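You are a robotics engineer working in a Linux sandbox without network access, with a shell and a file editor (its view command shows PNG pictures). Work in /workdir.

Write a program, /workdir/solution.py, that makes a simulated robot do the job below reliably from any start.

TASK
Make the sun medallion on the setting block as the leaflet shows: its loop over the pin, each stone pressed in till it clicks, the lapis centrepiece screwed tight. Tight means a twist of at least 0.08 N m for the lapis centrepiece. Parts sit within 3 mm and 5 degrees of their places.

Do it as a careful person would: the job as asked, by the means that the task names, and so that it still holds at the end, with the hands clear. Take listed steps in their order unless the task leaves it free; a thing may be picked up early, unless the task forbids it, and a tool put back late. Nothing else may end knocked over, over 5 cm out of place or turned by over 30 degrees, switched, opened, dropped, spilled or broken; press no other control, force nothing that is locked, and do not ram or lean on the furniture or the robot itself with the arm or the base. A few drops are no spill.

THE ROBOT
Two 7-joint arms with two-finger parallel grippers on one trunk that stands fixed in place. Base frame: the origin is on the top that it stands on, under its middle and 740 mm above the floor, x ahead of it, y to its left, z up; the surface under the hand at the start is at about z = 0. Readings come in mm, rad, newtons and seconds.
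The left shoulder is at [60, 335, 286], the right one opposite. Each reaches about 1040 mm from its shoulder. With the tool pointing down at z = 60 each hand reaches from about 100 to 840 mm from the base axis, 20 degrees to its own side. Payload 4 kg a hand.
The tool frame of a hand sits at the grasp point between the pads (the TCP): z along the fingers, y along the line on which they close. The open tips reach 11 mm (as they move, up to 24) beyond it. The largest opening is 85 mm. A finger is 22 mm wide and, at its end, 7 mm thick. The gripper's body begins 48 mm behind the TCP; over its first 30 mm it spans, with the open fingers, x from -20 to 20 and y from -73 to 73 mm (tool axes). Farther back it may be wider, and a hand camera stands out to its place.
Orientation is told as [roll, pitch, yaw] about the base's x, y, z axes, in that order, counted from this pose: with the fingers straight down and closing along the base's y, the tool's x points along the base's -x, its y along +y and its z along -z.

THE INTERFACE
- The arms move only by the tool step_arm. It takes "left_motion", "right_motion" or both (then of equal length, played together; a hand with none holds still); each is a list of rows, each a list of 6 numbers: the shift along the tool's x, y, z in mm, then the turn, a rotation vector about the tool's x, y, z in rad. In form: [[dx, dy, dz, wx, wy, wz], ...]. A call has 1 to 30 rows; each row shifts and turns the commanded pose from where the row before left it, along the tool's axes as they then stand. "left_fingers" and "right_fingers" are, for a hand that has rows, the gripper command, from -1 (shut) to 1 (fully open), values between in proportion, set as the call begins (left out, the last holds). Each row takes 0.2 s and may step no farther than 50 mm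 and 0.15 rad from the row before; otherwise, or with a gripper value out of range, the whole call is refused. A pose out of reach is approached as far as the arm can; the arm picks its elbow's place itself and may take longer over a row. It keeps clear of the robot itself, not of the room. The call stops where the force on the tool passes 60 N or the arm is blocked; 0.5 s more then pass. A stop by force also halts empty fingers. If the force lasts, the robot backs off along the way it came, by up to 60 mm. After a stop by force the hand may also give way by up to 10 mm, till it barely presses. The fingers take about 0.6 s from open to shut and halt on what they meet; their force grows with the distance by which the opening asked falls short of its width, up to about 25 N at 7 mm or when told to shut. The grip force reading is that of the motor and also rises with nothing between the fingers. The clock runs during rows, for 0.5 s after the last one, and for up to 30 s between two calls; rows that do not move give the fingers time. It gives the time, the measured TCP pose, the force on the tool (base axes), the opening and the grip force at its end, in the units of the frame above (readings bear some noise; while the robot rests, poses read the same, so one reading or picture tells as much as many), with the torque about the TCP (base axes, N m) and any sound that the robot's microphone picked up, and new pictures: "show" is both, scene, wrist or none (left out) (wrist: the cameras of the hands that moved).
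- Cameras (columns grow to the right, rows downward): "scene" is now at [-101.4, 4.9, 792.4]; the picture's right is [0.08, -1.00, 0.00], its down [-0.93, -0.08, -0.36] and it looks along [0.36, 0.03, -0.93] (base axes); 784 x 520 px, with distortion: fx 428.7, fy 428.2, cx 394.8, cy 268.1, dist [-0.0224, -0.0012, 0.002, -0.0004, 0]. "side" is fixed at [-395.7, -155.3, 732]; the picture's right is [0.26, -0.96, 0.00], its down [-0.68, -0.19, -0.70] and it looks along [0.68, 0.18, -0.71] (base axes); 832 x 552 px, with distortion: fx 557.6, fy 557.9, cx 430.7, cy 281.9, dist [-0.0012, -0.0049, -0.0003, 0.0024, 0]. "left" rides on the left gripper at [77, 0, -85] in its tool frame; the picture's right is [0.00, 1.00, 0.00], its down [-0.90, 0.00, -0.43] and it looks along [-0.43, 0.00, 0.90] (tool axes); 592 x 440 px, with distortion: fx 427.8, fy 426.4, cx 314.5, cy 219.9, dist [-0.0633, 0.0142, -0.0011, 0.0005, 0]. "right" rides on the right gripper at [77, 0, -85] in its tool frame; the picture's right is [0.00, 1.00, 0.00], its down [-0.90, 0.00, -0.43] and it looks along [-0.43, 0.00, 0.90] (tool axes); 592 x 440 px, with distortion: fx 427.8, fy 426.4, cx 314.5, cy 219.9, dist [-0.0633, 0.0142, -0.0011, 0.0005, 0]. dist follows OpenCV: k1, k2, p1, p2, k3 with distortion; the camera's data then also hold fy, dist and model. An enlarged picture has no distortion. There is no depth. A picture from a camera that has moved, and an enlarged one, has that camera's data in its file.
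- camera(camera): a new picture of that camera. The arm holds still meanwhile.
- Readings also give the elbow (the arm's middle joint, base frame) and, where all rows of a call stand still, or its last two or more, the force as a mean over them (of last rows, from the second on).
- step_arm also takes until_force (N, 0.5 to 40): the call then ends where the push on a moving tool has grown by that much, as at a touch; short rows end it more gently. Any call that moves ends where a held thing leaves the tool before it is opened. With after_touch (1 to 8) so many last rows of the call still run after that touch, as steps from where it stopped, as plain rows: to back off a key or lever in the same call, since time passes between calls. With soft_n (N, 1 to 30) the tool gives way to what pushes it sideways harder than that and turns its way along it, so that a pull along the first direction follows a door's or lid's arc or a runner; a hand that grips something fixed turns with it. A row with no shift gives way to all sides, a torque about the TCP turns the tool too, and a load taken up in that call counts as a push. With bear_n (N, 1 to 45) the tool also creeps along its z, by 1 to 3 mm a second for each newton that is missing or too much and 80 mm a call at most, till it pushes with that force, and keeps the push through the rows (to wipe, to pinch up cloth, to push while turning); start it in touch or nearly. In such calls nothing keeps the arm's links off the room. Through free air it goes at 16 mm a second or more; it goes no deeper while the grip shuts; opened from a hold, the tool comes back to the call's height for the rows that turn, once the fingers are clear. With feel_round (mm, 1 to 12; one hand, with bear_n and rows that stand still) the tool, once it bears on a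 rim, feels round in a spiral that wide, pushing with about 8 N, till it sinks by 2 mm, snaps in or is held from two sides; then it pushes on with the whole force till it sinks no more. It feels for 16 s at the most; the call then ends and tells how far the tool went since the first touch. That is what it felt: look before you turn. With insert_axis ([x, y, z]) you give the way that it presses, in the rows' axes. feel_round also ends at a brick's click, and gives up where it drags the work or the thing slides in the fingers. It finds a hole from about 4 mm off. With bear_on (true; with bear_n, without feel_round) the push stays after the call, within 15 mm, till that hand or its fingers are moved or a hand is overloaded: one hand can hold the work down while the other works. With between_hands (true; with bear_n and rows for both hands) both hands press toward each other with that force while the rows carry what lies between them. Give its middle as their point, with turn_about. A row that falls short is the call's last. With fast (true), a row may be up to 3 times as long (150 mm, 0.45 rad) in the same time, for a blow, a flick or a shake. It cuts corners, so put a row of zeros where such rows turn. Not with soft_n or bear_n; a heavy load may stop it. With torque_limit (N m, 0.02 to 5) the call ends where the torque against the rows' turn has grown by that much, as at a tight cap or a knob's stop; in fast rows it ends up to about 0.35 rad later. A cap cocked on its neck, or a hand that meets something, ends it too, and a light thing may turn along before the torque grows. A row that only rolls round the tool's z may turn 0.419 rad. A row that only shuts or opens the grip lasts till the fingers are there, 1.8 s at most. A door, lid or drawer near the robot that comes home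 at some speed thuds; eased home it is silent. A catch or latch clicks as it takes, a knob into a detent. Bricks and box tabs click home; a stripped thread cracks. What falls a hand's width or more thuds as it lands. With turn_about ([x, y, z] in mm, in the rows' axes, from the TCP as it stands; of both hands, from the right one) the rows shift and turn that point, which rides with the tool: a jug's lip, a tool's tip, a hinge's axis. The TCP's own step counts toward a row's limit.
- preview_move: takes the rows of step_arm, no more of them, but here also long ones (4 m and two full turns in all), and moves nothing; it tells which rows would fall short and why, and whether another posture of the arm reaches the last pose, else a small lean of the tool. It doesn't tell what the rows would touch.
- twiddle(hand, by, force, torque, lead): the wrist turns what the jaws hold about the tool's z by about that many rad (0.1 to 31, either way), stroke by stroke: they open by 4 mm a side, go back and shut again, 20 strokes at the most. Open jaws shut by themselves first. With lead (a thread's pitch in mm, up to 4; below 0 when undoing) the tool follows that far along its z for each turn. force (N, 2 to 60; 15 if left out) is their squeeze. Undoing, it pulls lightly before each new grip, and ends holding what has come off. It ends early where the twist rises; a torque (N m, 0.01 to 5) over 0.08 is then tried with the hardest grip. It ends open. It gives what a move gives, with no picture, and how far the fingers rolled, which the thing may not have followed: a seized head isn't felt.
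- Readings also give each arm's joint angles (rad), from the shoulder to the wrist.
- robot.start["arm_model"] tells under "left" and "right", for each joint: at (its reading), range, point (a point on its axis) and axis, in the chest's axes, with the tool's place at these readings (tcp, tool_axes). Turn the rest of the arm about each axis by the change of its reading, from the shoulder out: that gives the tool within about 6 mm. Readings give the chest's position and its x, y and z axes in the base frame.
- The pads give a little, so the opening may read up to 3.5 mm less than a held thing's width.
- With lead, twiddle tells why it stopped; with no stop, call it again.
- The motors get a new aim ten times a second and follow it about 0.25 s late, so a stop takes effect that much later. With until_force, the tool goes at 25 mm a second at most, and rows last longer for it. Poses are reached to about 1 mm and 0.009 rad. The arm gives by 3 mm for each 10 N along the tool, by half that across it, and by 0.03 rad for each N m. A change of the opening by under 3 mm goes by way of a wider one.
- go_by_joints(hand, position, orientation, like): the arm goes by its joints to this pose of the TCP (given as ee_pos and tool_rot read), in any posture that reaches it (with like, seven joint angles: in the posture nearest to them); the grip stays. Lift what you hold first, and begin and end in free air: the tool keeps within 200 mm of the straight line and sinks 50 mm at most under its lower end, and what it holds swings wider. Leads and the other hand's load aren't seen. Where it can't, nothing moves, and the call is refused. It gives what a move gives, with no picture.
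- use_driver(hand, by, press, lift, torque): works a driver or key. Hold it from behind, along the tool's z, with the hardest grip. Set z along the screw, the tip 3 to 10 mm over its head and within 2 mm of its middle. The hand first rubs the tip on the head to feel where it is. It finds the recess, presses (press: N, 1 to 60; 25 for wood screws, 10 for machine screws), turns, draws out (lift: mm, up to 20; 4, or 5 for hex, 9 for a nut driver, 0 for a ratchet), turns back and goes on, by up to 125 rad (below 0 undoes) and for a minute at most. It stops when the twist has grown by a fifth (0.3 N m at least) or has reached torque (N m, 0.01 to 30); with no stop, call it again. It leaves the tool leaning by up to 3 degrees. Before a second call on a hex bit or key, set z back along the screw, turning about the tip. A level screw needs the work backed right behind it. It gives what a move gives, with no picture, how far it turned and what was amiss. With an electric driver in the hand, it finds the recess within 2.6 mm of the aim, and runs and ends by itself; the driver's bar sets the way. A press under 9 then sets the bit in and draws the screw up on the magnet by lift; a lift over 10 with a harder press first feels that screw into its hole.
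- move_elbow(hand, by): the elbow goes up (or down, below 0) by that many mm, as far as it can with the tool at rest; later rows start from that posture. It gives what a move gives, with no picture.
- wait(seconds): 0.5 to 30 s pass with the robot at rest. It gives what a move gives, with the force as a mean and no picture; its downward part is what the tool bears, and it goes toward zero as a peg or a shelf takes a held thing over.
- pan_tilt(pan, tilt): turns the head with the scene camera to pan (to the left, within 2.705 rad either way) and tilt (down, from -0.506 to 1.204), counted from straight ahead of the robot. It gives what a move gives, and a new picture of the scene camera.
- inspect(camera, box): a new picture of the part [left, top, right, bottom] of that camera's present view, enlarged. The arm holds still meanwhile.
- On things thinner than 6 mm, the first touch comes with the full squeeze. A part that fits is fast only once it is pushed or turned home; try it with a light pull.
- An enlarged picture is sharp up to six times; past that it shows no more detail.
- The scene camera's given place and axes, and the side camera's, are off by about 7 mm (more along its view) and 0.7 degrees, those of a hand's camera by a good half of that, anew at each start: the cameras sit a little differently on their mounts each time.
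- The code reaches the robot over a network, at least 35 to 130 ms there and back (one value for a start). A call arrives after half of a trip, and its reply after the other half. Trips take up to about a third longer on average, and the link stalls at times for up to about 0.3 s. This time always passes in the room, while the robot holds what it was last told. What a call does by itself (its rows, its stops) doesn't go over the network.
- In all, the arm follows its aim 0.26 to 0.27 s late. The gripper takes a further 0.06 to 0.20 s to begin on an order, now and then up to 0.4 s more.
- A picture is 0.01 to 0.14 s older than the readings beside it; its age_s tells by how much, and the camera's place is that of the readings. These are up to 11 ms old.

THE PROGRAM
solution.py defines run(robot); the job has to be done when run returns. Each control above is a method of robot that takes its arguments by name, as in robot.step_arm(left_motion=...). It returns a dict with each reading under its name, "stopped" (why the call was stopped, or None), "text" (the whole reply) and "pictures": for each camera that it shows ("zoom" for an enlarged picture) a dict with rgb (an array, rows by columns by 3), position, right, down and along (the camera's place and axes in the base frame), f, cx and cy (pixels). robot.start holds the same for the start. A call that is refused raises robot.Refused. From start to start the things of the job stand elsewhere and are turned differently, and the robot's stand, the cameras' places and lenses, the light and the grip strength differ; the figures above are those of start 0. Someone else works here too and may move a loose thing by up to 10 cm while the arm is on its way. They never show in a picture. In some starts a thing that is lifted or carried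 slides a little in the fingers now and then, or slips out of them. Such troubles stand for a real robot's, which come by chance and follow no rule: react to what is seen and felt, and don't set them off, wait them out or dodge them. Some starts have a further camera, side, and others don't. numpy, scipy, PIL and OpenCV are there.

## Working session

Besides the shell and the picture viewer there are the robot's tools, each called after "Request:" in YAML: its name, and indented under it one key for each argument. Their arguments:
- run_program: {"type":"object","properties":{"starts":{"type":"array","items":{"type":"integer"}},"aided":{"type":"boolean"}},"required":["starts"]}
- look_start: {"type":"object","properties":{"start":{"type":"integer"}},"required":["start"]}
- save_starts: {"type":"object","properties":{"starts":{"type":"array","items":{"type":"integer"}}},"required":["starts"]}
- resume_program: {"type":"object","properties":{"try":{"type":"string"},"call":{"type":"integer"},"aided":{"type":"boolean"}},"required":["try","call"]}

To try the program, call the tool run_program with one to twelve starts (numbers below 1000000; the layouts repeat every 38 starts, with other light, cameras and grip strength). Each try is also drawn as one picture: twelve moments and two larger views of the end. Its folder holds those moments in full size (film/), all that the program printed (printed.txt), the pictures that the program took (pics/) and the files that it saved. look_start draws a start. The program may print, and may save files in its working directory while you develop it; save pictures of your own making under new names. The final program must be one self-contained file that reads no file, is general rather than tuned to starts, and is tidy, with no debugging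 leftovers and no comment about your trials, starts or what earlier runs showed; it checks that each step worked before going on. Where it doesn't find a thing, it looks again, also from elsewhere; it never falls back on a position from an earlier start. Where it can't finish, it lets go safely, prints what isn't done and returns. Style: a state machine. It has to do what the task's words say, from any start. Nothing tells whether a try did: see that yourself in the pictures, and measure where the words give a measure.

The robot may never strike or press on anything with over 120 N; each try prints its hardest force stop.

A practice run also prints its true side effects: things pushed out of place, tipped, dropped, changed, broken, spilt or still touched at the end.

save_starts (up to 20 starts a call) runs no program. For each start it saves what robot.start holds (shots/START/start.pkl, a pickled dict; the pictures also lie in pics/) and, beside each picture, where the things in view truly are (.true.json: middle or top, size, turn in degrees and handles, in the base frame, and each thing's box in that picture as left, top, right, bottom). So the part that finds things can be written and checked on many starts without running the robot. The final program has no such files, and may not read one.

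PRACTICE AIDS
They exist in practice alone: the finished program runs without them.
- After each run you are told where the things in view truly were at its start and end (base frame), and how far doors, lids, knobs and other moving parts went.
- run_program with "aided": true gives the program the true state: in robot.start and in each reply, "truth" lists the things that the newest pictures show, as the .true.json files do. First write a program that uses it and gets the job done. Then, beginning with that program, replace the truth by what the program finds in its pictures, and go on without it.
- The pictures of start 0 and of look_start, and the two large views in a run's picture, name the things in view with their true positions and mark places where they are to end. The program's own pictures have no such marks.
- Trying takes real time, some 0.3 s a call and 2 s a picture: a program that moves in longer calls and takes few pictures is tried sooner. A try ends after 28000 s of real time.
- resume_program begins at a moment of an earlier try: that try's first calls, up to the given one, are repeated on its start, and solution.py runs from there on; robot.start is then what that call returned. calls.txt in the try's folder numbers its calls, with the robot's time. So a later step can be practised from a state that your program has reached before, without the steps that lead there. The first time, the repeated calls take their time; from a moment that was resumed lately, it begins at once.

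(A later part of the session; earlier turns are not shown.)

```bash
cd /workdir && ls && wc -l dev/p*.py && cat mk.py && cat tr.sh && cat ed.py
```

```text
dev
dev_bak1
ed.py
lg.py
lib0.py
mk.py
mont.py
pics
runs
shots
sol.py
solution.py
start0
t1.py
t10.py
t11.py
t12.py
t13.py
t14.py
t15.py
t16.py
t17.py
t18.py
t19.py
t2.py
t20.py
t21.py
t22.py
t23.py
t24.py
t25.py
t26.py
t27.py
t28.py
t29.py
t3.py
t30.py
t31.py
t32.py
t33.py
t34.py
t35.py
t36.py
t37.py
t38.py
t39.py
t4.py
t40.py
t41.py
t42.py
t5.py
t6.py
t7.py
t8.py
t9.py
tr.sh
v
x10.npy
x10b.npy
x10c.npy
x14.npy
   117 dev/p1_head.py
   265 dev/p2_vision.py
   335 dev/p3_fit.py
   124 dev/p4_body.py
   466 dev/p5_plan.py
   901 dev/p6_job.py
  2208 total
import glob,sys
def source(): return ''.join(open(f).read() for f in sorted(glob.glob('/workdir/dev/p[0-9]_*.py')))
open('/workdir/sol.py','w').write(source())
if __name__=='__main__':
    a=sys.argv[1]
    if a=='final': s=source().rstrip()+'\n'
    elif a=='dev': s=source()+open('/workdir/dev/hook.py').read()+open('/workdir/dev/spy.py').read()+'\nrun=harness(run)\n'
    elif a[0]=='x': s=source()+open('/workdir/dev/hook.py').read()+open('/workdir/dev/spy.py').read()+open(f'/workdir/dev/{a}.py').read()+'\nrun=harness(run)\n'
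    else: s=source()+open('/workdir/dev/hook.py').read()+open(f'/workdir/dev/{a}.py').read()+'\nrun=harness(run)\n'
    if a[0] in 'dx' and len(sys.argv)>2: s=s.replace('RESUME=None',f'RESUME=({sys.argv[2]!r},{sys.argv[3]},{(sys.argv[4:] or ["find"])[0]!r})')
    compile(s,'solution.py','exec');open('/workdir/solution.py','w').write(s)
#!/bin/bash
# tr.sh RUN [from-call] [to-call]
r=${1%%:*};s=${1##*:}; [ "$r" = "$1" ] && s="*"; f=$(ls -d /workdir/runs/$(printf %03d $r)_start$s)
awk -v a=${2:-0} -v b=${3:-99999} '{n=substr($1,2)+0; if(n>=a&&n<=b) print}' $f/trace.txt | sed -E "s/T\[[^]]*\] //; s/\{'(left|right)_fingers': (-?[0-9.]{1,4})[0-9]*\}/fing \2/; s/ +/ /g" | cut -c1-${W:-250}
class F:
    def __init__(s,n):
        import glob
        s.f=glob.glob(f'/workdir/dev/{n}*.py')[0];s.p=open(s.f).read()
    def sub(s,a,b):
        assert s.p.count(a)==1,(s.p.count(a),a);s.p=s.p.replace(a,b);return s
    def cut(s,a,b,new):
        i=s.p.index(a);j=s.p.index(b,i);s.p=s.p[:i]+new+s.p[j:];return s
    def __enter__(s): return s
    def __exit__(s,e,*a):
        if e is None: open(s.f,'w').write(s.p)
```

```bash
cd /workdir && cat dev/p1_head.py && cat dev/p6_job.py | head -500
```

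```text
"""Assembles the sun medallion: plate on the setting block, eight stones, lapis centrepiece.

Lengths are in mm and angles in rad, in the robot's base frame unless said otherwise.
"""
from functools import cached_property, partial

import cv2
import numpy as np
from scipy.ndimage import binary_fill_holes, map_coordinates
from scipy.optimize import least_squares
from scipy.sparse.csgraph import dijkstra
from scipy.spatial.transform import Rotation

# ---------------------------------------------------------------------------- the parts

BLOCK_TOP, BLOCK_RADIUS, BLOCK_UNDERSIDE = 46.0, 71.1, 28.0
PEDESTAL_RADIUS, FOOT_HALF, FOOT_TOP = 53.0, 60.0, 7.5
PIN_TOP = BLOCK_TOP + 8.4
PINS = ((62.0, 0.0), (52.5, np.radians(101.25)), (52.5, np.radians(-101.25)))  # radius, bearing; loop pin first

PLATE_RADIUS, PLATE_REACH, PLATE_EDGE = 49.5, 69.5, 2.6
LONG_RAY, SHORT_RAY = (68.45, 5.6, 0.5), (61.45, 5.7, 0.5)  # tip radius, half widths at r = 47 and at the tip
LOOP_AT, LOOP_OUTER, LOOP_INNER = 62.0, 7.3, 4.1
SEAT_CIRCLE, SEAT_FLOOR, SEAT_RIM = 36.4, 3.0, 7.3
HUB_TOP, STUD_TOP, THREAD_START = 13.0, 20.0, 18.5

# A gem's profile as (radius, height); the fourth point is where its colour begins above the metal base.
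STONE_PROFILE = np.array([(7.3, 0), (8, 1), (8, 4.6), (7.75, 4.6), (7.75, 11.2), (7.2, 12.6), (5.9, 13.6), (3.5, 14.6), (0, 15)])
LAPIS_PROFILE = np.array([(13.6, 0), (13.9, 1), (13.9, 9.6), (13, 9.6), (13, 14), (12, 16.2), (9.8, 17.9), (5.8, 19.4), (0, 20)])

TIGHT_TORQUE = 0.15  # N m; at least 0.08 is asked for

# The leaflet's steps in their order: the stone, and its seat's bearing from the loop in degrees.
SEATS = (("carnelian", 22.5), ("carnelian", -22.5), ("howlite", 67.5), ("howlite", -67.5),
         ("turquoise", 112.5), ("turquoise", -112.5), ("amethyst", 157.5), ("amethyst", -157.5))

# Direction of each gem's tint against grey, as the angle of (log red/green, log blue/green) in degrees.
HUES = {"carnelian": -12, "amethyst": 58, "lapis": 106, "turquoise": 179}
BRASS_HUE = -75

LEAFLET_HALF, LEAFLET_RUN, LEAFLET_TOP, LEAFLET_DEPTH = 210.0, 134.0, 265.0, 193.0
LEAFLET_LIP = 7.0   # how far the card's foot stands out before its bright face

# The bench to which the block is screwed, in the block's axes (x toward the loop pin). A wall runs behind it,
# shelves stand at its left end and another bench, with things on it, at its right.
BENCH_FRONT, BENCH_BACK, BENCH_HALF = -485.0, 312.0, 600.0
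SHELVES_FRONT, NEIGHBOUR_TOP = -170.0, 300.0

# ---------------------------------------------------------------------------- the robot

TOOL_DOWN = np.diag([-1.0, 1.0, -1.0])
UP = np.array([0.0, 0.0, 1.0])
FULL_GAP = 85.0
CAMERA_AT = np.array([77.0, 0.0, -85.0])  # a hand's camera in its tool frame, and its right, down and along
CAMERA_AXES = np.array([[0.0, 1.0, 0.0], [-0.902, 0.0, -0.432], [-0.432, 0.0, 0.902]]).T


# ---------------------------------------------------------------------------- geometry

def turn(angle):
    """Rotation about the vertical."""
    c, s = np.cos(angle), np.sin(angle)
    return np.array([[c, -s, 0.0], [s, c, 0.0], [0.0, 0.0, 1.0]])


def rotation(vector):
    return Rotation.from_rotvec(vector).as_matrix()


def slant_to(axis):
    """The shortest rotation that takes the vertical to this axis."""
    return rotation(unit(np.cross(UP, axis)) * np.arccos(np.clip(axis[2], -1, 1)))


def wrap(angle):
    return (angle + np.pi) % (2 * np.pi) - np.pi


def radial(angle):
    """Level unit vectors at the given bearings."""
    angle = np.asarray(angle, float)
    return np.stack([np.cos(angle), np.sin(angle), np.zeros_like(angle)], -1)


def unit(vector):
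    return vector / (np.linalg.norm(vector) + 1e-12)


def at_height(point, z):
    return np.array([point[0], point[1], z], float)


def level_distance(a, b):
    return np.linalg.norm((np.asarray(a)[..., :2] - np.asarray(b)[..., :2]), axis=-1)


def tool_axes(yaw, lean=0.0):
    """Axes of a tool that points down, turned by yaw and leant about the line on which it closes."""
    return turn(yaw) @ rotation([0.0, lean, 0.0]) @ TOOL_DOWN


def tip_reach(gap):
    """How far the fingertips stand beyond the TCP at this opening."""
    return float(np.interp(gap, [0, 17, 29, 51, 70, 85], [23.7, 24.1, 23.6, 20.8, 16.2, 10.8]))


def grid(spans, step, ways):
    """Shifts along these directions, by up to the spans."""
    marks = [np.arange(-(span // step), span // step + 1) * step for span in spans]
    return np.stack(np.meshgrid(*marks), -1).reshape(-1, len(spans)) @ ways


def chain(start, end, radius, count):
    """Balls (x, y, z, radius) along a line."""
    return np.c_[np.linspace(start, end, count), np.full(count, float(radius))]


# ---------------------------------------------------------------------------- the job

class Hopeless(Exception):
    """The job can't be finished."""


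class Grip:
    """A hand's pose for gripping a part, the opening on the way there, and the way back from it."""

    def __init__(self, hand, place, axes, joints, gap, back):
        self.hand, self.place, self.axes, self.joints, self.gap, self.back = hand, place, axes, joints, gap, back

    def resembles(self, other):
        return (self.hand is other.hand and np.linalg.norm(self.place - other.place) < 15
                and np.abs(self.axes - other.axes).max() < 0.3)


# Kinds of grip in the order of preference: the tool's lean, how far the part sits from the middle of the pads,
# by how much the fingers open wider than the part, and the clearance that the arm needs.
GRIP_STYLES = ((0.0, 0, 11, 4.0), (0.0, 6, 10, 3.0), (0.0, 6, 6, 1.5), (0.2, 0, 10, 3.0), (0.2, 6, 8, 2.0),
               (0.35, 0, 10, 3.0), (0.35, 6, 8, 2.0), (0.5, 5, 8, 2.0), (0.62, 5, 6, 0.5))
LEAST_ROOM = -2.0     # the clearance at which a grip is still tried, gently, where there is no better one
MOST_LEAN = (-0.6, 1.15)   # how far the tool can lean near the table, with its camera down and up

YAWS = np.arange(24) * np.pi / 12
HOVER = 80.0          # distance from which a grip is approached
HEAD_DOUBT = 25.0     # how far off a place seen from the head may be
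GEM_FIT = 0.35        # the least fit at which a gem is taken to be there
TABLE_MIDDLE, TABLE_HALF = np.array([220.0, 0.0, 0.0]), 540.0

# Where a hand looks at a place from: its roll, its height and how far it stands aside.
STANDS = ((2.1, 135, 25), (0.7, 195, -45), (-0.7, 130, -25), (-2.1, 185, 45))


class Job:
    """The state machine: each state is a method that does its step and returns the next state."""

    def __init__(self, robot):
        self.robot, self.room = robot, Room()
        self.hands = [Hand(robot, name, self.room) for name in ("left", "right")]
        self.hands[0].other, self.hands[1].other = self.hands[::-1]
        self.hand = self.hands[0]          # the hand at work
        self.steps = [("plate", None), *SEATS, ("lapis", None)]
        self.part, self.grip = None, None  # the loose part that is being fetched, and how
        self.held = None                   # the part in the hand, with its pose in the tool frame
        self.last_held_at = None           # where it was when the fingers last showed it
        self.head_shift = np.zeros(3)      # correction of the head camera's place
        self.unclicked = 0                 # how many of the stones in their cups aren't fast
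        self.trail = None                  # points near which a missing part should lie
        self.falls = {}                    # for each kind of part that left the fingers, the way along which it did
        self.others = 0                    # how many of its kind were known when a part went missing
        self.first_looks = []              # the searches that are made at once for it
        self.searches = []                 # the searches that are left for the present step, if no part is known
        self.unseen = np.zeros((0, 3))     # spots of the bench that the present search hasn't seen
        self.phantoms = []                 # what was taken for a part and a closer look didn't confirm
        self.setbacks, self.trips = 0, 0   # in the present step
        self.failed = []                   # the grips that didn't get hold of a part, in the present step

    @property
    def kind(self):
        return self.steps[0][0]

    def work(self):
        state = self.survey
        while state is not None:
            try:
                state = state()
            except (Trouble, self.robot.Refused) as trouble:
                print(f"Setback: {trouble}")
                self.setbacks += 1
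                state = self.recover if self.setbacks <= 12 else self.give_up
            except Hopeless as reason:
                print(f"Stopping: {reason}")
                state = self.give_up

    # ------------------------------------------------------------------------ looking

    def head_view(self, picture):
        """A view from the head, with the robot masked."""
        view = View(dict(picture, position=np.array(picture["position"]) + self.head_shift))
        view.hide_balls(np.concatenate([MAST_BALLS[:-1]] + [hand.balls() for hand in self.hands]) + [0, 0, 0, 6])
        return view

    def take_in(self, view, middle, half, step, doubt, with_plate=False):
        """Notes the loose parts that a view shows and the spots of the bench that it covers."""
        room = self.room
        room.hide_in(view)
        if with_plate and self.kind == "plate":
            self.note_plate(view, middle, half, doubt)
        room.take_in(view, middle, half, step, doubt)
        room.loose = [part for part in room.loose if part.kind == "plate" or not self.refuted(part)]
        near, far = [view.sees(view.project(self.unseen[:, None] + radius * radial(YAWS[::3]))).mean(1) for radius in (6, 20)]
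        self.unseen = self.unseen[(near < 1) | (far < 0.5) | (np.abs(self.unseen - middle)[:, :2].max(1) > half - 15)]

    def refuted(self, part):
        """Whether the like of it was looked for there in vain: once for a glimpse from afar, else twice."""
        vain = sum(part.kind == other.kind and level_distance(part.place, other.place) < 12 for other in self.phantoms)
        return vain >= (1 if part.doubt >= HEAD_DOUBT or part.kind is None else 2)

    def note_plate(self, view, middle, half, doubt):
        """Looks for the loose plate in a view of the bench."""
        found = find_plate(view, middle, half)
        if found is None or not self.room.on_bench(found[0]):
            return
        plate = next((part for part in self.room.loose if part.kind == "plate"), None)
        if plate is None:
            plate = Part("plate", found[0], doubt)
            self.room.loose.append(plate)
        pose = measure_plate(view, *found) if doubt < HEAD_DOUBT else None
        plate.place, plate.axes = pose or (found[0], turn(found[1]))
        plate.doubt, plate.propped = 1.0 if pose else max(doubt, 10.0), False

    def look_round(self, hand, middle, half):
        """Takes a picture with a hand's camera and notes the parts that it shows."""
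        self.take_in(hand.look(), middle, half, 1.0, 4.0, True)

    def look_from_head(self, enlarged):
        """Looks the bench over with the head camera; if enlarged, in four tiles."""
        room = self.room
        for hand in self.hands:
            hand.park()
        picture = self.robot.pan_tilt(pan=0.0, tilt=1.204)["pictures"]["scene"]
        view = self.head_view(picture)
        room.leaflet, room.bumped = find_leaflet(view, room.block) or room.leaflet, False
        self.take_in(view, TABLE_MIDDLE, TABLE_HALF, 1.5, HEAD_DOUBT, True)
        for corner in 0.45 * np.array(list(np.ndindex(2, 2))) if enlarged else []:
            box = np.r_[corner, corner + 0.55] * np.tile(picture["rgb"].shape[1::-1], 2)
            view = self.head_view(self.robot.inspect(camera="scene", box=np.int32(box).tolist())["pictures"]["zoom"])
            self.take_in(view, TABLE_MIDDLE, TABLE_HALF, 1.5, HEAD_DOUBT)

    def peer_at(self, spot):
        """Looks at a spot of the table with whichever hand's camera best sees it; tells whether one could."""
        axes = np.array([tool_axes(yaw, lean) for lean in (0.0, 0.45, -0.45) for yaw in YAWS[::2]])
        places = spot - axes @ (CAMERA_AT + 270 * CAMERA_AXES[:, 2] + [25, 0, 0])
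        options = []
        for hand in self.hands:
            joints, room = hand.try_poses(places, axes, [0])
            sight = hand.sight(Part("lapis", spot, 0.0), places, axes)
            worth = np.minimum(sight, 20) / 4 - hand.effort(joints) - 3 * np.abs(axes[:, 2, 0]) - 2 * hand.parked
            options += [(worth[i], hand, i, joints[i]) for i in np.flatnonzero((room > 15) & (sight > -2))]
        for _, hand, i, joints in sorted(options, key=lambda option: -option[0])[:4]:
            try:
                hand.travel(places[i], axes[i], joints)
            except NoWay:
                continue
            self.hand = hand
            self.look_round(hand, spot, 200)
            return True
        return False

    def look_from(self, centre, roll, height, aside):
        """A picture of a place from one side with the hand at work; None if it can't get there."""
        hand = self.hand
        axes = tool_axes(np.arctan2(*(hand.arm.shoulder - centre)[1::-1]) + roll + 0.1 * self.setbacks)
        places = at_height(centre, height) + np.outer([1, 0.5, 0], axes @ [0.4 * (height - 135), aside, 0])
        joints, clear = hand.try_poses(places, np.array([axes] * 3), [0])
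        if clear.max() < 15:
            return None
        best = np.argmax(clear >= 15)
        hand.travel(places[best], axes, joints[best])
        hand.settle()
        return hand.look()

    def stands(self):
        """The stands for looking, in the order that suits the wrist."""
        return STANDS if self.hand.joints[6] < 0 else STANDS[::-1]

    def views_round(self, centre):
        """Pictures of a place from as many sides as a hand can get to, with the leaflet masked."""
        for _ in self.hands:
            self.hand.set_gap(FULL_GAP)
            views = [view for stand in self.stands() if (view := self.look_from(centre, *stand)) is not None]
            if len(views) > 1:
                for view in views:
                    view.hide(self.room.leaflet.corners(6))
                return views
            self.hand = self.hand.other
        raise Trouble("no hand can look from several sides")

    # ------------------------------------------------------------------------ getting ready

    def survey(self):
        """Finds the block and the leaflet, folds the arms away and looks the bench over."""
        room = self.room
        for hand in self.hands:
            if not hand.parked:
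                hand.draw_in()
        for pan in (0.0, -0.5, 0.5):
            view = self.head_view(self.robot.pan_tilt(pan=pan, tilt=1.15)["pictures"]["scene"])
            room.block = find_block(view, np.array([300.0, 0.0]), 420)
            room.leaflet = None if room.block is None else find_leaflet(view, room.block)
< truncated lines 309-353 >
...d part.doubt > 5))

    def bench_spots(self):
        """Spots all over the bench where a gem could lie."""
        spots = at_height(self.room.block, 8.0) + grid((500, 580), 20.0, turn(self.room.block_turn).T[:2])
        balls = np.c_[spots, np.zeros(len(spots))][:, None]
        fixed = np.concatenate([MAST_BALLS] + [hand.arm.column_balls() for hand in self.hands])
        return spots[self.room.on_bench(spots) & (self.room.clearance(balls) > 7) & (ball_gap(balls, fixed) > 4)]

    def plan_searches(self):
        """Lists the searches for the present step's part, the most promising first."""
        fell = self.kind in self.falls
        self.trail, self.first_looks, self.unseen = self.falls.get(self.kind, self.room.block[None]), [], self.bench_spots()
        guesses, sweeps = [partial(self.guess, 200.0)] * 3 * fell, [partial(self.sweep, np.inf)] * 14
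        self.searches = [*guesses, self.search_from_head, *guesses, *sweeps, self.search_block,
                         *[partial(self.guess, np.inf)] * 6, self.search_anew, *sweeps, *sweeps, self.search_from_head]

    def miss(self, *trail, fell=False):
        """Sets out to look for a part that went missing, or fell, along these points."""
        trail = np.concatenate([np.linspace(a, b, 8) for a, b in zip(trail, trail[1:] + trail[-1:])])
        if fell:
            self.falls[self.kind], self.room.outlines = trail, []
            self.plan_searches()
        self.trail, self.others, self.unseen = trail, len(self.candidates()), self.bench_spots()
        self.first_looks = [partial(self.sweep, 120.0)] * 4
        if self.kind == "plate":
            self.first_looks.insert(0, partial(self.search_plate, trail.mean(0)))
        elif fell and level_distance(trail, self.room.block).min() < BLOCK_RADIUS + 25:
            self.first_looks.insert(0, self.search_block)

    def find(self):
        """Goes on to fetch a part for the present step, or to the next search for one."""
        if self.room.bumped:
            self.look_from_head(False)
        parts = self.candidates()
        if self.first_looks and len(parts) <= self.others:
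            return self.first_looks.pop(0)
        self.first_looks = []
        if parts:
            return self.approach
        if self.searches:
            return self.searches.pop(0)
        raise Hopeless(f"no {self.kind} was found")

    def search_from_head(self):
        self.look_from_head(True)
        return self.find

    def search_anew(self):
        self.unseen, self.phantoms = self.bench_spots(), []
        return self.find

    def sweep(self, reach):
        """Looks with a hand at the likeliest unseen patch of the bench within this distance from the trail."""
        away = level_distance(self.unseen[:, None], self.trail).min(1)
        spots, away = self.unseen[away < reach], away[away < reach]
        if len(spots):
            spot = spots[np.argmax((level_distance(spots[:, None], spots) < 90).sum(1) ** 0.5 * np.exp(-away / 200))]
            radius = 15 if self.peer_at(at_height(spot, 0.0)) else 60
            self.unseen = self.unseen[level_distance(self.unseen, spot) > radius]
        return self.find

    def guess(self, reach):
        """Takes the colourless thing nearest to where the gem fell for that gem, lying with its metal side up."""
        room, trail = self.room, self.falls.get(self.kind, self.trail)
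        things = room.outlines + [part for part in room.loose if part.kind == "howlite" and not part.examined]
        things = [(level_distance(trail, thing.place).min() + thing.doubt, Part(None, thing.place, thing.doubt)) for thing in things]
        things = [(away, thing) for away, thing in things if away < reach and not self.refuted(thing)]
        if things and self.kind != "plate":
            thing = min(things, key=lambda pair: pair[0])[1]
            self.phantoms.append(thing)
            room.loose = [part for part in room.loose if part.kind != "howlite" or level_distance(part.place, thing.place) > 15]
            room.loose.append(Part(self.kind, thing.place, max(thing.doubt, 6.0)))
            room.loose[-1].tipped = True
        return self.find

    def search_block(self):
        """Looks from several sides for a part that fell onto the block."""
        room, gem = self.room, Part(self.kind, None, 1.0)
        if self.kind == "plate":
            return partial(self.search_plate, room.block)
        views = self.views_round(room.block)
        for view in views:
            view.hide_balls([[*other.middle, other.radius + 2] for other in room.fitted])
        near = find_stray(views, room.block, gem.radius - 1)
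        if near is not None:
            middle, axis, fit, _ = pose_gem(views, self.kind, near, False)
            if fit > GEM_FIT:
                gem.lay(middle, axis)
                return partial(self.take_stray, gem)
        for view in views:
            self.take_in(view, room.block, 230, 1.2, 4.0)
        return self.find

    def search_plate(self, near):
        """Looks from several sides for the plate, which may lie aslant on something."""
        plate = Part("plate", None, 1.0)
        plate.place, plate.axes = pose_plate(self.views_round(near), near) or (None, None)
        return self.find if plate.place is None else partial(self.take_stray, plate)

    # ------------------------------------------------------------------------ fetching a part

    def take_stray(self, part):
        """Goes on to fetch a part that fell onto something, unless it fell into its place."""
        room, (place, axes) = self.room, self.target()
        room.loose = [other for other in room.loose if not other.propped and other.kind != "plate"]
        if part.kind == "plate" and np.abs(part.axes - axes).max() < 0.06 and np.linalg.norm(part.place - place) < 2.5:
            room.plate = part
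            return self.check_plate
        if part.kind not in ("plate", "lapis") and not part.tipped and np.linalg.norm(part.place - place) < 3.5:
            return self.stone_set(part, False)
        part.propped = True
        room.loose.append(part)
        return self.approach

    def target(self):
        """Where the foot of the present step's part is to end, and its axes there."""
        plate = self.room.plate
        if self.kind == "plate":
            return self.room.block, turn(self.room.block_turn)
        if self.kind == "lapis":
            return plate.place + HUB_TOP * UP, plate.axes
        return plate.place + SEAT_CIRCLE * plate.axes @ radial(np.radians(self.steps[0][1])) + SEAT_FLOOR * UP, plate.axes

    def grip_places(self, part, middle, axes, shifts):
        """The TCP's places for gripping a part whose middle is there, so far along the pads, with these tool axes."""
        bottom = middle[2] - part.depth(part.axes[:, 2])
        floor = bottom + SEAT_FLOOR * (part.kind == "plate")
        if part.propped and self.room.plate is not None:
            among_cups = level_distance(middle, self.room.block) < PLATE_RADIUS + 14
            floor = max(floor, BLOCK_TOP + (SEAT_RIM if among_cups else SEAT_FLOOR))
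        slope = axes[:, 2, 0]
        tips = np.maximum(0 if part.tipped else bottom + part.tips, floor + 1.4 + 11 * np.abs(slope) + shifts * slope)
        return at_height(middle, 0.0) + np.outer(tips, UP) - tip_reach(part.width) * axes[:, :, 2] - shifts[:, None] * axes[:, :, 0]

    def ways_to_grip(self, part):
        """Yields sets of grips (yaw, lean, shift), each with its spare opening and needed clearance, the best set first."""
        x, y, z = part.axes[:, 2]
        yaws = np.arctan2(y, x) + np.array([np.pi, 0.0, -np.pi / 2, np.pi / 2])[:2 if abs(z) > 0.3 else 4]
        yaws = YAWS if abs(z) > 0.97 or part.kind == "plate" else yaws
        if part.tipped:
            # With its crown toward the camera and near the pads' far edge, leaning the tool will stand it up.
            for lean, spare, need in ((-0.15, 11, 4.0), (0.0, 8, 2.0)):
                yield [(yaw, lean, -4) for yaw in (yaws if abs(z) > 0.97 else yaws[:1])], spare, need
        for lean, shift, spare, need in GRIP_STYLES:
            finer = np.r_[yaws, yaws + np.pi / 24] if lean and len(yaws) > 4 else yaws
            if not (part.kind == "plate" and shift):
                yield [(yaw, side, end) for side in {lean, -lean} for end in {shift, -shift} for yaw in finer], spare, need

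    def choose_grip(self, part):
        """The best way to grip a part: upright where there is room, else leaning; None if there is none."""
        flat = part.kind == "plate"
        goal, goal_axes = self.target()
        sets_it = [flat or self.ways_to_set(hand, [0, 0, tip_reach(part.width) + part.tips])[3].max() > LEAST_ROOM
                   for hand in self.hands]
        slant, tight = slant_to(part.axes[:, 2] if flat else UP), [(-np.inf, None)]
        for ways, spare, need in self.ways_to_grip(part):
            axes, shifts = np.array([tool_axes(*way[:2]) for way in ways]), np.array(ways)[:, 2]
            places, gap, options = self.grip_places(part, part.middle, axes, shifts), part.width + spare, []
            low = places[:, 2] + 24 * axes[:, 2, 2] + shifts * axes[:, 2, 0] < part.middle[2] + (-0.5 if part.tipped else 2.0)
            places, axes = part.middle + (places - part.middle) @ slant.T, slant @ axes
            back = np.tile(slant[:, 2], (len(axes), 1)) if flat else -axes[:, :, 2]
            for hand, handy in zip(self.hands, sets_it):
                joints, room = hand.try_poses(places, axes, [HOVER, 50, 25, 0], gap, part, back)
                sight = np.minimum(*[hand.sight(part, places + lift * back, axes) for lift in (HOVER, 20)])
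                stays = np.abs(axes - hand.aim_axes).max((1, 2)) < 0.02
                worth = (np.minimum(room, 9) / 3 + np.minimum(sight, 12) / 4 - hand.effort(joints)
                         - 2.5 * hand.parked + 1.5 * stays + 8 * handy)
                if flat and part.doubt < 5:
                    carried = goal_axes @ part.axes.T @ axes
                    ends, end_room = hand.try_poses(self.grip_places(part, goal + part.top / 2 * UP, carried, shifts), carried,
                                                    [30, 0], gap, part, UP)
                    worth += (axes[:, :, 0] @ part.axes[:, 0]) / 2 - 4 * np.clip(0.45 - hand.arm.slack(ends), 0, None)
                    room = np.minimum(room, end_room)
                for i in np.flatnonzero((room > LEAST_ROOM) & (sight > 0) & low):
                    grip = Grip(hand, places[i], axes[i], joints[i], gap, back[i])
                    failures = sum(grip.resembles(other) for other in self.failed)
                    if room[i] > need and sight[i] > 6 and not failures:
                        options.append((worth[i], grip))
                    tight.append((min(room[i], sight[i] - 2, 4.0) + 0.7 * stays[i] - 10 * failures, grip))
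            if options:
                return max(options, key=lambda option: option[0])[1]
        return max(tight, key=lambda option: option[0])[1]

    def forget(self, part):
        """Gives up a part that isn't where it was thought to be, and sets out to look round there."""
        self.phantoms.append(part)
        if part in self.room.loose:
            self.room.loose.remove(part)
        self.miss(part.middle, fell=part.propped)

    def approach(self):
        """Brings a hand over the part and looks, till the part lies where the hand is aimed."""
        part = self.candidates()[0]
        self.trips += 1
        if self.trips > 30:
            raise Hopeless(f"the {part.kind} can't be brought to its place")
        for _ in range(5):
            grip, before, sightings = self.choose_grip(part), part.middle, part.sightings
            if grip is None:
                if part.doubt > 3 and not part.propped and self.peer_at(part.place) and part in self.room.loose:
                    if self.choose_grip(part) is not None:
                        continue
                self.forget(part)
                raise Trouble(f"there is no room to grip the {part.kind}")
            self.hand = hand = grip.hand
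            if abs(hand.gap - grip.gap) > 8:
                hand.set_gap(grip.gap)
            hand.travel(grip.place + HOVER * grip.back, grip.axes, grip.joints, HOVER)
            if not part.propped:
                part.doubt = max(part.doubt, 4.0)
                self.look_round(hand, part.middle, 130)
                if not (part.doubt < 2 if part.kind == "plate" else part.sightings > sightings or self.examine(part)):
                    self.forget(part)
                    return self.find
                if part not in self.room.loose:
                    self.room.loose.append(part)
            again = self.choose_grip(part)
            if again and again.hand is hand and np.allclose(again.axes, grip.axes) and level_distance(part.middle, before) < 20:
                self.part, self.grip = part, again
                return self.grasp
        raise Trouble(f"the {part.kind} gives no steady aim")

    def examine(self, part):
        """Measures a part from close by; tells whether it is there."""
        if part.kind == "plate":
            place, axes, fit = fit_plate(self.hand.look(), part.place, part.axes, part.propped)
            if fit > 0.4:
                part.place, part.axes = place, axes
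            return fit > 0.4
        view = self.hand.look(part.middle, part.radius + 16)
        if part.propped:
            axis, kind = part.axes[:, 2], part.kind
            middle, fit = fit_gem(view, kind, part.middle, (4.0, 4.0), axis=axis)
        else:
            self.room.hide_in(view)
            middle, axis, fit, kind = pose_gem([view], part.kind, part.middle, True)
        if fit < GEM_FIT:
            return False
        if kind != part.kind and axis[2] > 0.97:
            self.room.loose.append(Part(kind, at_height(middle, 0.0), 4.0))
            self.room.loose[-1].examined = True
            return False
        part.lay(middle, axis)
        part.examined = True
        return True

    def grasp(self):
        """Goes down to the part, looks once more from just above it, grips it and lifts it."""
        hand, part, grip = self.hand, self.part, self.grip
        self.failed.append(grip)
        above = (max(part.top, part.width) + 4) * grip.back
        hand.go(grip.place + above, gap=grip.gap, rest=2)
        middle, axis, tipped = part.middle, part.axes[:, 2], part.tipped
        if not self.examine(part):
            self.forget(part)
            raise Trouble(f"the {part.kind} isn't where it was")
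        if part.axes[:, 2] @ axis < 0.96 or part.tipped != tipped:
            self.failed.pop()
            hand.go(grip.place + HOVER * grip.back)
            return self.approach
        place = grip.place + part.middle - middle
        if level_distance(place, grip.place) > 1.5:
            hand.go(place + above)
        if hand.lower(place, 4.0) and hand.place[2] > place[2] + 2:
```

```bash
cd /workdir && sed -n 188,242p dev/p6_job.py; echo .......; sed -n 500,901p dev/p6_job.py
```

```text
        for pan in (0.0, -0.5, 0.5):
            view = self.head_view(self.robot.pan_tilt(pan=pan, tilt=1.15)["pictures"]["scene"])
            room.block = find_block(view, np.array([300.0, 0.0]), 420)
            room.leaflet = None if room.block is None else find_leaflet(view, room.block)
            if room.leaflet is not None:
                self.look_from_head(False)
                return self.calibrate
        raise Hopeless("the setting block and the leaflet weren't found")

    def calibrate(self):
        """Measures the block, its pins and a hand camera's mounting error, from four sides; one hand at a time."""
        room = self.room
        plates = [part.place for part in room.loose if part.kind == "plate"] or [room.block]
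        self.hand = hand = max((hand for hand in self.hands if not hand.calibrated),
                               key=lambda hand: level_distance(hand.arm.shoulder, plates[0]))
        centre, views = room.block, []
        for stand in self.stands():
            view = self.look_from(centre, *stand)
            if view is None:
                continue
            views.append(view)
            if len(views) == 1 and room.block_turn is None:
                centre = find_block(views[0], centre, 150)
                if centre is None:
                    raise Trouble(f"the {hand.name} camera doesn't show the block")
        if len(views) < 3:
            raise Trouble(f"the {hand.name} hand can't look at the block from enough sides")
        mount, centre, fit = fit_mount(views, centre)
        bearing, clearness = find_pins(views, centre)
        if fit < 0.5 or clearness < 1.2:
            raise Trouble(f"the {hand.name} camera doesn't show the block clearly")
        hand.mount, hand.calibrated = mount, True
        if room.block_turn is None:
            self.head_shift = centre - room.block
            for part in room.loose + room.outlines:
                part.place = part.place + self.head_shift
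            room.leaflet.foot += self.head_shift
        room.block, room.block_turn = centre, bearing
        for view in views:
            self.take_in(view, centre, 230, 1.2, 4.0)
        return self.next_step() if hand.other.calibrated else self.calibrate

    # ------------------------------------------------------------------------ searching for a part

    def candidates(self):
        """The loose parts that would do for the present step: one on the block, else the surest and handiest first."""
        parts = [part for part in self.room.loose if part.kind == self.kind]
        return sorted(parts, key=lambda part: level_distance(part.place, self.hand.arm.shoulder) - 5000 * part.propped
                      + 0.5 * level_distance(part.place, self.room.block) + 600 * (part.sightings < 2 and part.doubt > 5))

    def bench_spots(self):
        """Spots all over the bench where a gem could lie."""
        spots = at_height(self.room.block, 8.0) + grid((500, 580), 20.0, turn(self.room.block_turn).T[:2])
        balls = np.c_[spots, np.zeros(len(spots))][:, None]
        fixed = np.concatenate([MAST_BALLS] + [hand.arm.column_balls() for hand in self.hands])
.......
        if hand.lower(place, 4.0) and hand.place[2] > place[2] + 2:
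            raise Trouble(f"the fingers met something on the way to the {part.kind}")
        hand.set_gap(0.0)
        self.room.loose.remove(part)
        if not (hand.holding if part.tipped else abs(hand.gap - part.width + 0.5) < 2.5):
            self.miss(part.middle, fell=part.propped)
            hand.set_gap(grip.gap)
            raise Trouble(f"the fingers didn't close on the {part.kind}")
        self.failed.pop()
        self.hold(part, part.place, part.axes)
        self.check_hold()
        away = np.zeros(3)
        if part.kind == "plate":
            away = 10 * radial(np.arctan2(*(part.place - self.room.block)[1::-1]))
            hand.go(place + 24 * grip.back, step=8.0)
        hand.go(place + HOVER * grip.back + away, step=14.0)
        self.check_hold()
        if part.kind == "plate":
            return self.lay_plate
        return self.put_down if part.tipped or abs(grip.axes[2, 0]) > 0.05 else self.carry_gem

    def hold(self, part, place, axes):
        """Notes that the hand holds a part which now has this pose."""
        hand = self.hand
        part.place, part.axes = hand.axes.T @ (place - hand.place), hand.axes.T @ axes
        self.held, hand.load = part, placed(part.balls(), part.place[None], part.axes[None])[0]

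    def held_pose(self):
        return self.hand.place + self.hand.axes @ self.held.place, self.hand.axes @ self.held.axes

    def check_hold(self):
        if not self.hand.holding:
            raise Trouble(f"the {self.held.kind} left the fingers")
        self.last_held_at = self.held_pose()[0]

    def release(self):
        """Notes that the held part stays where it is; gives it, with its pose in the base frame."""
        part = self.held
        part.place, part.axes = self.held_pose()
        self.held, self.hand.load = None, np.zeros((0, 4))
        return part

    def let_go(self, spare):
        """Opens the fingers a little and gives the part."""
        part = self.release()
        self.hand.set_gap(part.width + spare)
        return part

    def put_down(self):
        """Sets the held part on a free spot of the table near the block, as nearly upright as the tool can lean."""
        hand, part, room = self.hand, self.held, self.room
        spots = np.concatenate([at_height(room.block, 0.0) + (r + part.radius) * radial(YAWS) for r in (115, 150, 190, 240)])
        free = room.clearance(np.c_[spots + 5 * UP, np.full(len(spots), part.radius)][:, None])
        before_leaflet = (room.leaflet.foot - spots) @ room.leaflet.back > 90
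        spots = spots[(free > 30) & (spots[:, 0] > 120 + part.radius) & before_leaflet & room.on_bench(spots)]
        # The other hand should be able to take over there.
        shared = np.array([250 < level_distance(spot, hand.other.arm.shoulder) < 640 for spot in spots])
        x, y, z = part.axes[:, 2]
        needed = 0.0 if abs(y) > 0.7 else wrap(np.arctan2(x, -z) - 1) + 1
        for lean in np.clip(needed, *MOST_LEAN) * np.array([1.0, 0.87, 0.74] if part.tipped and len(spots) else [1.0] * bool(len(spots))):
            axes = np.array([tool_axes(yaw, lean) for yaw in YAWS[::2] for _ in spots])
            places = np.tile(spots, (len(YAWS[::2]), 1)) + part.depth(axes[0] @ part.axes[:, 2]) * UP - axes @ part.middle
            joints, clear = hand.try_poses(places, axes, [HOVER, 0], part.width + 11, None, UP)
            if clear.max() > 3:
                break
        else:
            raise Hopeless(f"there is no free spot for the {part.kind}")
        worth = np.minimum(clear, 20) / 10 - hand.effort(joints) + 2 * np.tile(shared, len(YAWS[::2]))
        best = np.argmax(np.where(clear > 3, worth, -np.inf))
        hand.travel(places[best] + HOVER * UP, axes[best], joints[best], 0.0 if lean else HOVER)
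        hand.go(places[best] + 12 * UP)
        self.check_hold()
        hand.lower(places[best] - 8 * UP, 3.0)
        self.let_go(11)
        part.tipped, part.propped = part.axes[2, 2] < 0.8, False
        part.place, part.axes, part.doubt = at_height(part.middle, 0.0), np.eye(3), 6.0
        room.loose.append(part)
        hand.go(hand.aim + HOVER * UP)
        return self.find

    # ------------------------------------------------------------------------ the leaflet's steps

    def step_done(self):
        self.steps.pop(0)
        return self.next_step()

    def next_step(self):
        """Forgets what went wrong in the last step."""
        self.setbacks, self.trips, self.failed = 0, 0, []
        for hand in self.hands:
            hand.refused, hand.in_the_way = [], []
        if self.steps:
            self.plan_searches()
        return self.press_home

    def measure_held_plate(self):
        self.check_hold()
        place, axes, fit = fit_plate(self.hand.look(), *self.held_pose(), True, (6.0, 3.0, 1.5, 0.8, 0.6))
        if fit < 0.4:
            raise Trouble("the plate in the hand isn't seen clearly")
        self.hold(self.held, place, axes)

    def plate_grip(self, height):
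        """The tool's pose that brings the held plate this high over its place on the block."""
        axes = turn(self.room.block_turn) @ self.held.axes.T
        return self.room.block + height * UP - axes @ self.held.place, axes

    def lay_plate(self):
        """Lowers the plate onto the block with its loop over the pin."""
        hand, room = self.hand, self.room
        place, axes = self.plate_grip(28)
        joints, clear = hand.try_poses(place, axes, [0])
        if clear[0] < 0:
            raise Trouble("the plate can't be brought over the block in this grip")
        hand.travel(place, axes, joints[0], 28)
        hand.settle()
        for _ in range(4):
            self.measure_held_plate()
            hand.go(*self.plate_grip(12), step=5.0, rest=1)
            self.check_hold()
            hand.lower(self.plate_grip(-5)[0], 4.0)
            self.measure_held_plate()
            place, axes = self.held_pose()
            if place[2] < BLOCK_TOP + 1.5 and axes[2, 2] > np.cos(0.04):
                break
            hand.go(hand.aim + 14 * UP, step=5.0, rest=2)
        else:
            raise Trouble("the plate doesn't go down over the pins")
        room.plate = self.let_go(11)
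        hand.go(hand.aim + 40 * UP, step=10.0, rest=1)
        return self.check_plate

    def check_plate(self):
        """Looks whether the plate lies flat in its place."""
        room = self.room
        room.plate.place = at_height(room.plate.place, BLOCK_TOP)
        room.plate.axes = turn(np.arctan2(room.plate.axes[1, 0], room.plate.axes[0, 0]))
        if not self.measure_medallion(self.hand.look()):
            room.plate = None
            self.miss(room.block, fell=True)
            raise Trouble("the plate doesn't lie in its place")
        return self.step_done()

    def measure_medallion(self, view):
        """Measures the plate on the block, where it has a little play; tells whether it is in its place."""
        room = self.room
        place, axes, fit = fit_plate(view, room.plate.place, room.plate.axes, False, (2.5, 1.2, 0.7))
        twist = wrap(np.arctan2(axes[1, 0], axes[0, 0]) - room.block_turn)
        if fit < 0.35 or level_distance(place, room.block) > 2.8 or abs(twist) > np.radians(4.5):
            return False
        room.plate.place, room.plate.axes = place, axes
        return True

    def seat_axes(self, seat):
        """Upright tool axes for working at a seat: the fingers close toward the plate's middle, clear of its neighbours."""
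        bearing = np.arctan2(*(seat - self.room.plate.place)[1::-1])
        return np.array([tool_axes(bearing + side + nudge) for side in (-np.pi / 2, np.pi / 2) for nudge in (0, -0.13, 0.13)])

    def ways_to_set(self, hand, foot):
        """Tool poses that set the present gem with its foot so in the tool frame: places, axes, postures over them, clearances."""
        lapis = self.kind == "lapis"
        goal = self.target()[0] + lapis * (THREAD_START - HUB_TOP) * UP
        axes = np.array([tool_axes(yaw) for yaw in YAWS]) if lapis else self.seat_axes(goal)
        places, lift = goal - axes @ foot, BLOCK_TOP + STUD_TOP + 14 - goal[2]
        return places + lift * UP, axes, *hand.try_poses(places, axes, [lift, 0], 34 if lapis else 22, self.room.plate)

    def carry_gem(self):
        """Brings the held gem over its place, with the fingers turned clear of what is already there."""
        hand, lapis = self.hand, self.held.kind == "lapis"
        places, axes, joints, clear = self.ways_to_set(hand, self.held.place)
        if clear.max() <= LEAST_ROOM:
            return self.put_down
        # For the lapis the wrist's roll must have room for the strokes.
        worth = -np.abs(joints[:, 6] + hand.arm.side) if lapis else np.minimum(clear, 5) - hand.effort(joints) / 2
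        best = np.argmax(np.where(clear > LEAST_ROOM, worth, -np.inf))
        hand.travel(places[best], axes[best], joints[best], 30.0)
        self.check_hold()
        return self.start_thread if lapis else self.press_stone

    def misfit(self, height=None):
        """Looks at the held gem and its place in one picture; gives the level shift that brings it there.

        A height tells how far over the block its foot is known to stand.
        """
        hand, gem = self.hand, self.held
        self.check_hold()
        view = hand.look()
        if not self.measure_medallion(view):
            raise Trouble("the plate isn't seen in its place")
        view.clear[:] = 255
        foot = self.held_pose()[0] if height is None else at_height(self.held_pose()[0], BLOCK_TOP + height)
        middle, _ = fit_gem(view, gem.kind, foot + gem.top / 2 * UP, (6.0, 0.8), hand.axes.T[:2])
        self.hold(gem, middle - gem.top / 2 * UP, np.eye(3))
        return at_height(self.target()[0] - middle, 0.0)

    def foot_height(self):
        return self.held_pose()[0][2] - BLOCK_TOP

    def over_target(self, height):
        """The TCP's place that brings the held gem's foot this high over the block, above its place."""
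        return at_height(self.target()[0], BLOCK_TOP + height) - self.hand.aim_axes @ self.held.place

    def press_stone(self):
        """Lines the stone up with its cup and presses it in till it clicks."""
        hand = self.hand
        hand.go(self.over_target(SEAT_RIM + 5), step=8.0, rest=2)
        aim = hand.place + self.misfit()
        hand.heard("snap")
        for _ in range(4):
            if level_distance(aim, hand.aim) > 0.7:
                hand.go(at_height(aim, self.over_target(SEAT_RIM + 3)[2]), rest=1)
            hand.lower(at_height(aim, self.over_target(SEAT_FLOOR - 6)[2]), 6.0)
            self.check_hold()
            in_cup = self.foot_height() < SEAT_RIM - 2
            if in_cup and "snap" not in hand.sounds:
                hand.lower(hand.aim - 9 * UP, 14.0)
            if in_cup or "snap" in hand.sounds:
                break
            aim = aim + self.misfit(SEAT_RIM)
            hand.go(hand.aim + 5 * UP)
        else:
            raise Trouble(f"the {self.kind} doesn't go into its cup")
        stone = self.let_go(6)
        hand.go(hand.aim + 32 * UP, step=11.0)
        return self.stone_set(stone, hand.heard("snap") > 0)

    def stone_set(self, stone, clicked):
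        stone.place, stone.axes, stone.step = self.target()[0], np.eye(3), self.steps[0]
        self.room.fitted.append(stone)
        self.unclicked += not clicked
        return self.step_done()

    def press_on(self, gem, force):
        """Presses on a gem of the medallion with the shut fingertips; gives how far it stood above its place."""
        axes = self.seat_axes(gem.place)
        place = gem.place + (gem.top + tip_reach(0)) * UP
        for hand in (self.hand, self.hand.other):
            joints, clear = hand.try_poses(np.tile(place, (len(axes), 1)), axes, [20, 0], 0.0, gem)
            if clear.max() > LEAST_ROOM:
                break
        else:
            raise Trouble(f"no hand can press on the {gem.kind}")
        best = np.argmax(np.minimum(clear, 5) - hand.effort(joints) / 2)
        self.hand = hand
        hand.set_gap(0.0)
        hand.travel(place + 20 * UP, axes[best], joints[best], 20.0)
        hand.lower(place - 8 * UP, 3.0)
        proud = hand.place[2] - place[2]
        if force and "snap" not in hand.sounds:
            hand.lower(hand.aim - 16 * UP, force)
        hand.go(place + 30 * UP, step=11.0)
        return proud

    def press_home(self):
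        """Presses on the stones, the last one first, while one of them hasn't clicked or was heard to come loose."""
        stones = [gem for gem in self.room.fitted if gem.kind != "lapis"]
        self.unclicked += sum(hand.heard("pop") for hand in self.hands)
        for force in (12.0, 22.0):
            for stone in sorted(stones, key=lambda stone: level_distance(stone.place, stones[-1].place)):
                if self.unclicked > 0:
                    self.press_on(stone, force)
                    self.unclicked -= self.hand.heard("snap")
        if self.unclicked > 0:
            self.unclicked = 0
            print("A stone gives no click.")
            return self.inspect
        return self.find if self.steps else self.inspect

    def start_thread(self):
        """Sets the lapis on the stud and gives it a first turn."""
        hand = self.hand
        hand.go(self.over_target(STUD_TOP + 5), step=8.0, rest=2)
        aim = hand.place + self.misfit()
        for _ in range(5):
            hand.go(at_height(aim, self.over_target(STUD_TOP + 3)[2]), rest=1)
            hand.lower(at_height(aim, self.over_target(HUB_TOP)[2]), 4.0)
            shift = self.misfit()
            if np.linalg.norm(shift) < 0.9:
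                break
            aim = aim + shift
            hand.go(hand.aim + 4 * UP)
        else:
            raise Trouble("the lapis doesn't go onto the stud")
        hand.go(hand.aim - 0.7 * UP)
        lapis = self.release()
        lapis.place, lapis.axes, lapis.step = self.target()[0], np.eye(3), self.steps[0]
        self.room.fitted.append(lapis)
        self.twiddle(2 * np.pi, 1.0)
        return self.tighten

    def twiddle(self, by, lead):
        """Turns the lapis stroke by stroke; tells whether it came to take the torque."""
        hand = self.hand
        hand.read(self.robot.twiddle(hand=hand.name, by=by, force=20.0, torque=TIGHT_TORQUE, lead=lead))
        hand.aim, hand.aim_axes = hand.place, hand.axes
        return bool(hand.stopped) and "torque asked" in hand.stopped

    def turning_place(self):
        """The TCP's place for turning the lapis, with the fingertips above the stones."""
        return at_height(self.room.plate.place, BLOCK_TOP + SEAT_FLOOR + 16.5 + tip_reach(28))

    def tighten(self):
        """Screws the lapis down till it takes the torque, and feels that it is down."""
        hand = self.hand
        for _ in range(3):
            hand.move(self.turning_place(), rest=2)
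            if self.twiddle(20.0, 0.2):
                hand.go(hand.aim + 45 * UP, step=11.0)
                if self.press_on(self.room.fitted[-1], 0.0) > 2.0:
                    raise Trouble("the lapis sticks before it is down")
                return self.step_done()
        raise Trouble("the lapis doesn't come tight")

    def unscrew(self):
        """Takes the lapis off the stud, so that it can be set anew."""
        hand, lapis = self.hand, self.room.fitted[-1]
        hand.set_gap(lapis.width + 10)
        place, axes = self.turning_place() + 2 * UP, np.array([tool_axes(yaw) for yaw in YAWS])
        joints, clear = hand.try_poses(np.tile(place, (len(axes), 1)), axes, [40, 0], None, lapis)
        best = np.argmax(np.where(clear > LEAST_ROOM, -np.abs(joints[:, 6] + hand.arm.side), -np.inf))
        hand.travel(place + 40 * UP, axes[best], joints[best], 40.0)
        if not hand.lower(place, 4.0):
            self.twiddle(-24.0, -1.0)
            hand.set_gap(0.0)
        self.room.fitted.pop()
        self.hold(lapis, hand.place - (self.turning_place() - lapis.place), np.eye(3))
        self.last_held_at = self.room.block
        hand.move(hand.aim + 30 * UP, until_force=3.0)
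        return self.recover

    def inspect(self):
        """Looks the medallion over; a gem that isn't in its place is done again."""
        room = self.room
        self.hand.set_gap(FULL_GAP)
        plate_seen, missing = False, room.fitted
        for stand in self.stands():
            view = self.look_from(room.block, *stand) if missing or not plate_seen else None
            if view is not None:
                plate_seen |= self.measure_medallion(view)
                missing = [gem for gem in missing if kind_at(view, gem.place + (gem.top - 3) * UP, 4.0) != gem.kind]
        if not plate_seen:
            raise Hopeless("the plate isn't seen in its place")
        if missing:
            self.steps[:0] = [gem.step for gem in missing]
            room.fitted = [gem for gem in room.fitted if gem not in missing]
            self.miss(room.block, fell=True)
            raise Trouble(f"a {missing[0].kind} isn't seen in its place")
        if self.steps:
            return self.find
        print("The medallion is finished.")
        return self.withdraw

    def withdraw(self):
        try:
            for hand in self.hands:
                hand.park()
        except Trouble as trouble:
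            print(f"An arm stays over the table: {trouble}")
        return None

    # ------------------------------------------------------------------------ when things go wrong

    def rise(self):
        """Draws the hand back to where it is clear of everything on the table."""
        hand = self.hand
        if hand.place[2] < 110:
            back = -hand.aim_axes[:, 2] if self.held is None and hand.place[2] < 70 else UP
            hand.move(hand.aim + back * min(HOVER, (115 - hand.place[2]) / back[2]), step=10.0)

    def recover(self):
        """Gets the hand clear, empty, and takes the present step up again."""
        hand = self.hand
        if not all(hand.calibrated for hand in self.hands):
            return self.survey if self.room.block_turn is None else self.calibrate
        if self.steps and self.kind == "lapis" and any(gem.kind == "lapis" for gem in self.room.fitted):
            self.rise()
            return self.unscrew
        if self.held is not None:
            hand.set_gap(0.0)
            if not hand.holding:
                self.miss(self.last_held_at, self.release().middle, fell=True)
                hand.read(self.robot.wait(seconds=2.0))
        self.rise()
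        return self.press_home if self.held is None else self.put_down

    def give_up(self):
        """Sets down what is held, gets the hands clear and tells what isn't done."""
        try:
            self.rise()
            if self.held is not None and self.hand.holding:
                self.put_down()
        except (Trouble, Hopeless, self.robot.Refused):
            if self.held is not None:
                self.hand.move(at_height(self.hand.aim, 15.0), step=6.0, until_force=3.0)
                self.let_go(11)
            self.rise()
        print("Not done: " + (", ".join(kind for kind, _ in self.steps) or "the last check"))
        return self.withdraw


def run(robot):
    Job(robot).work()
```

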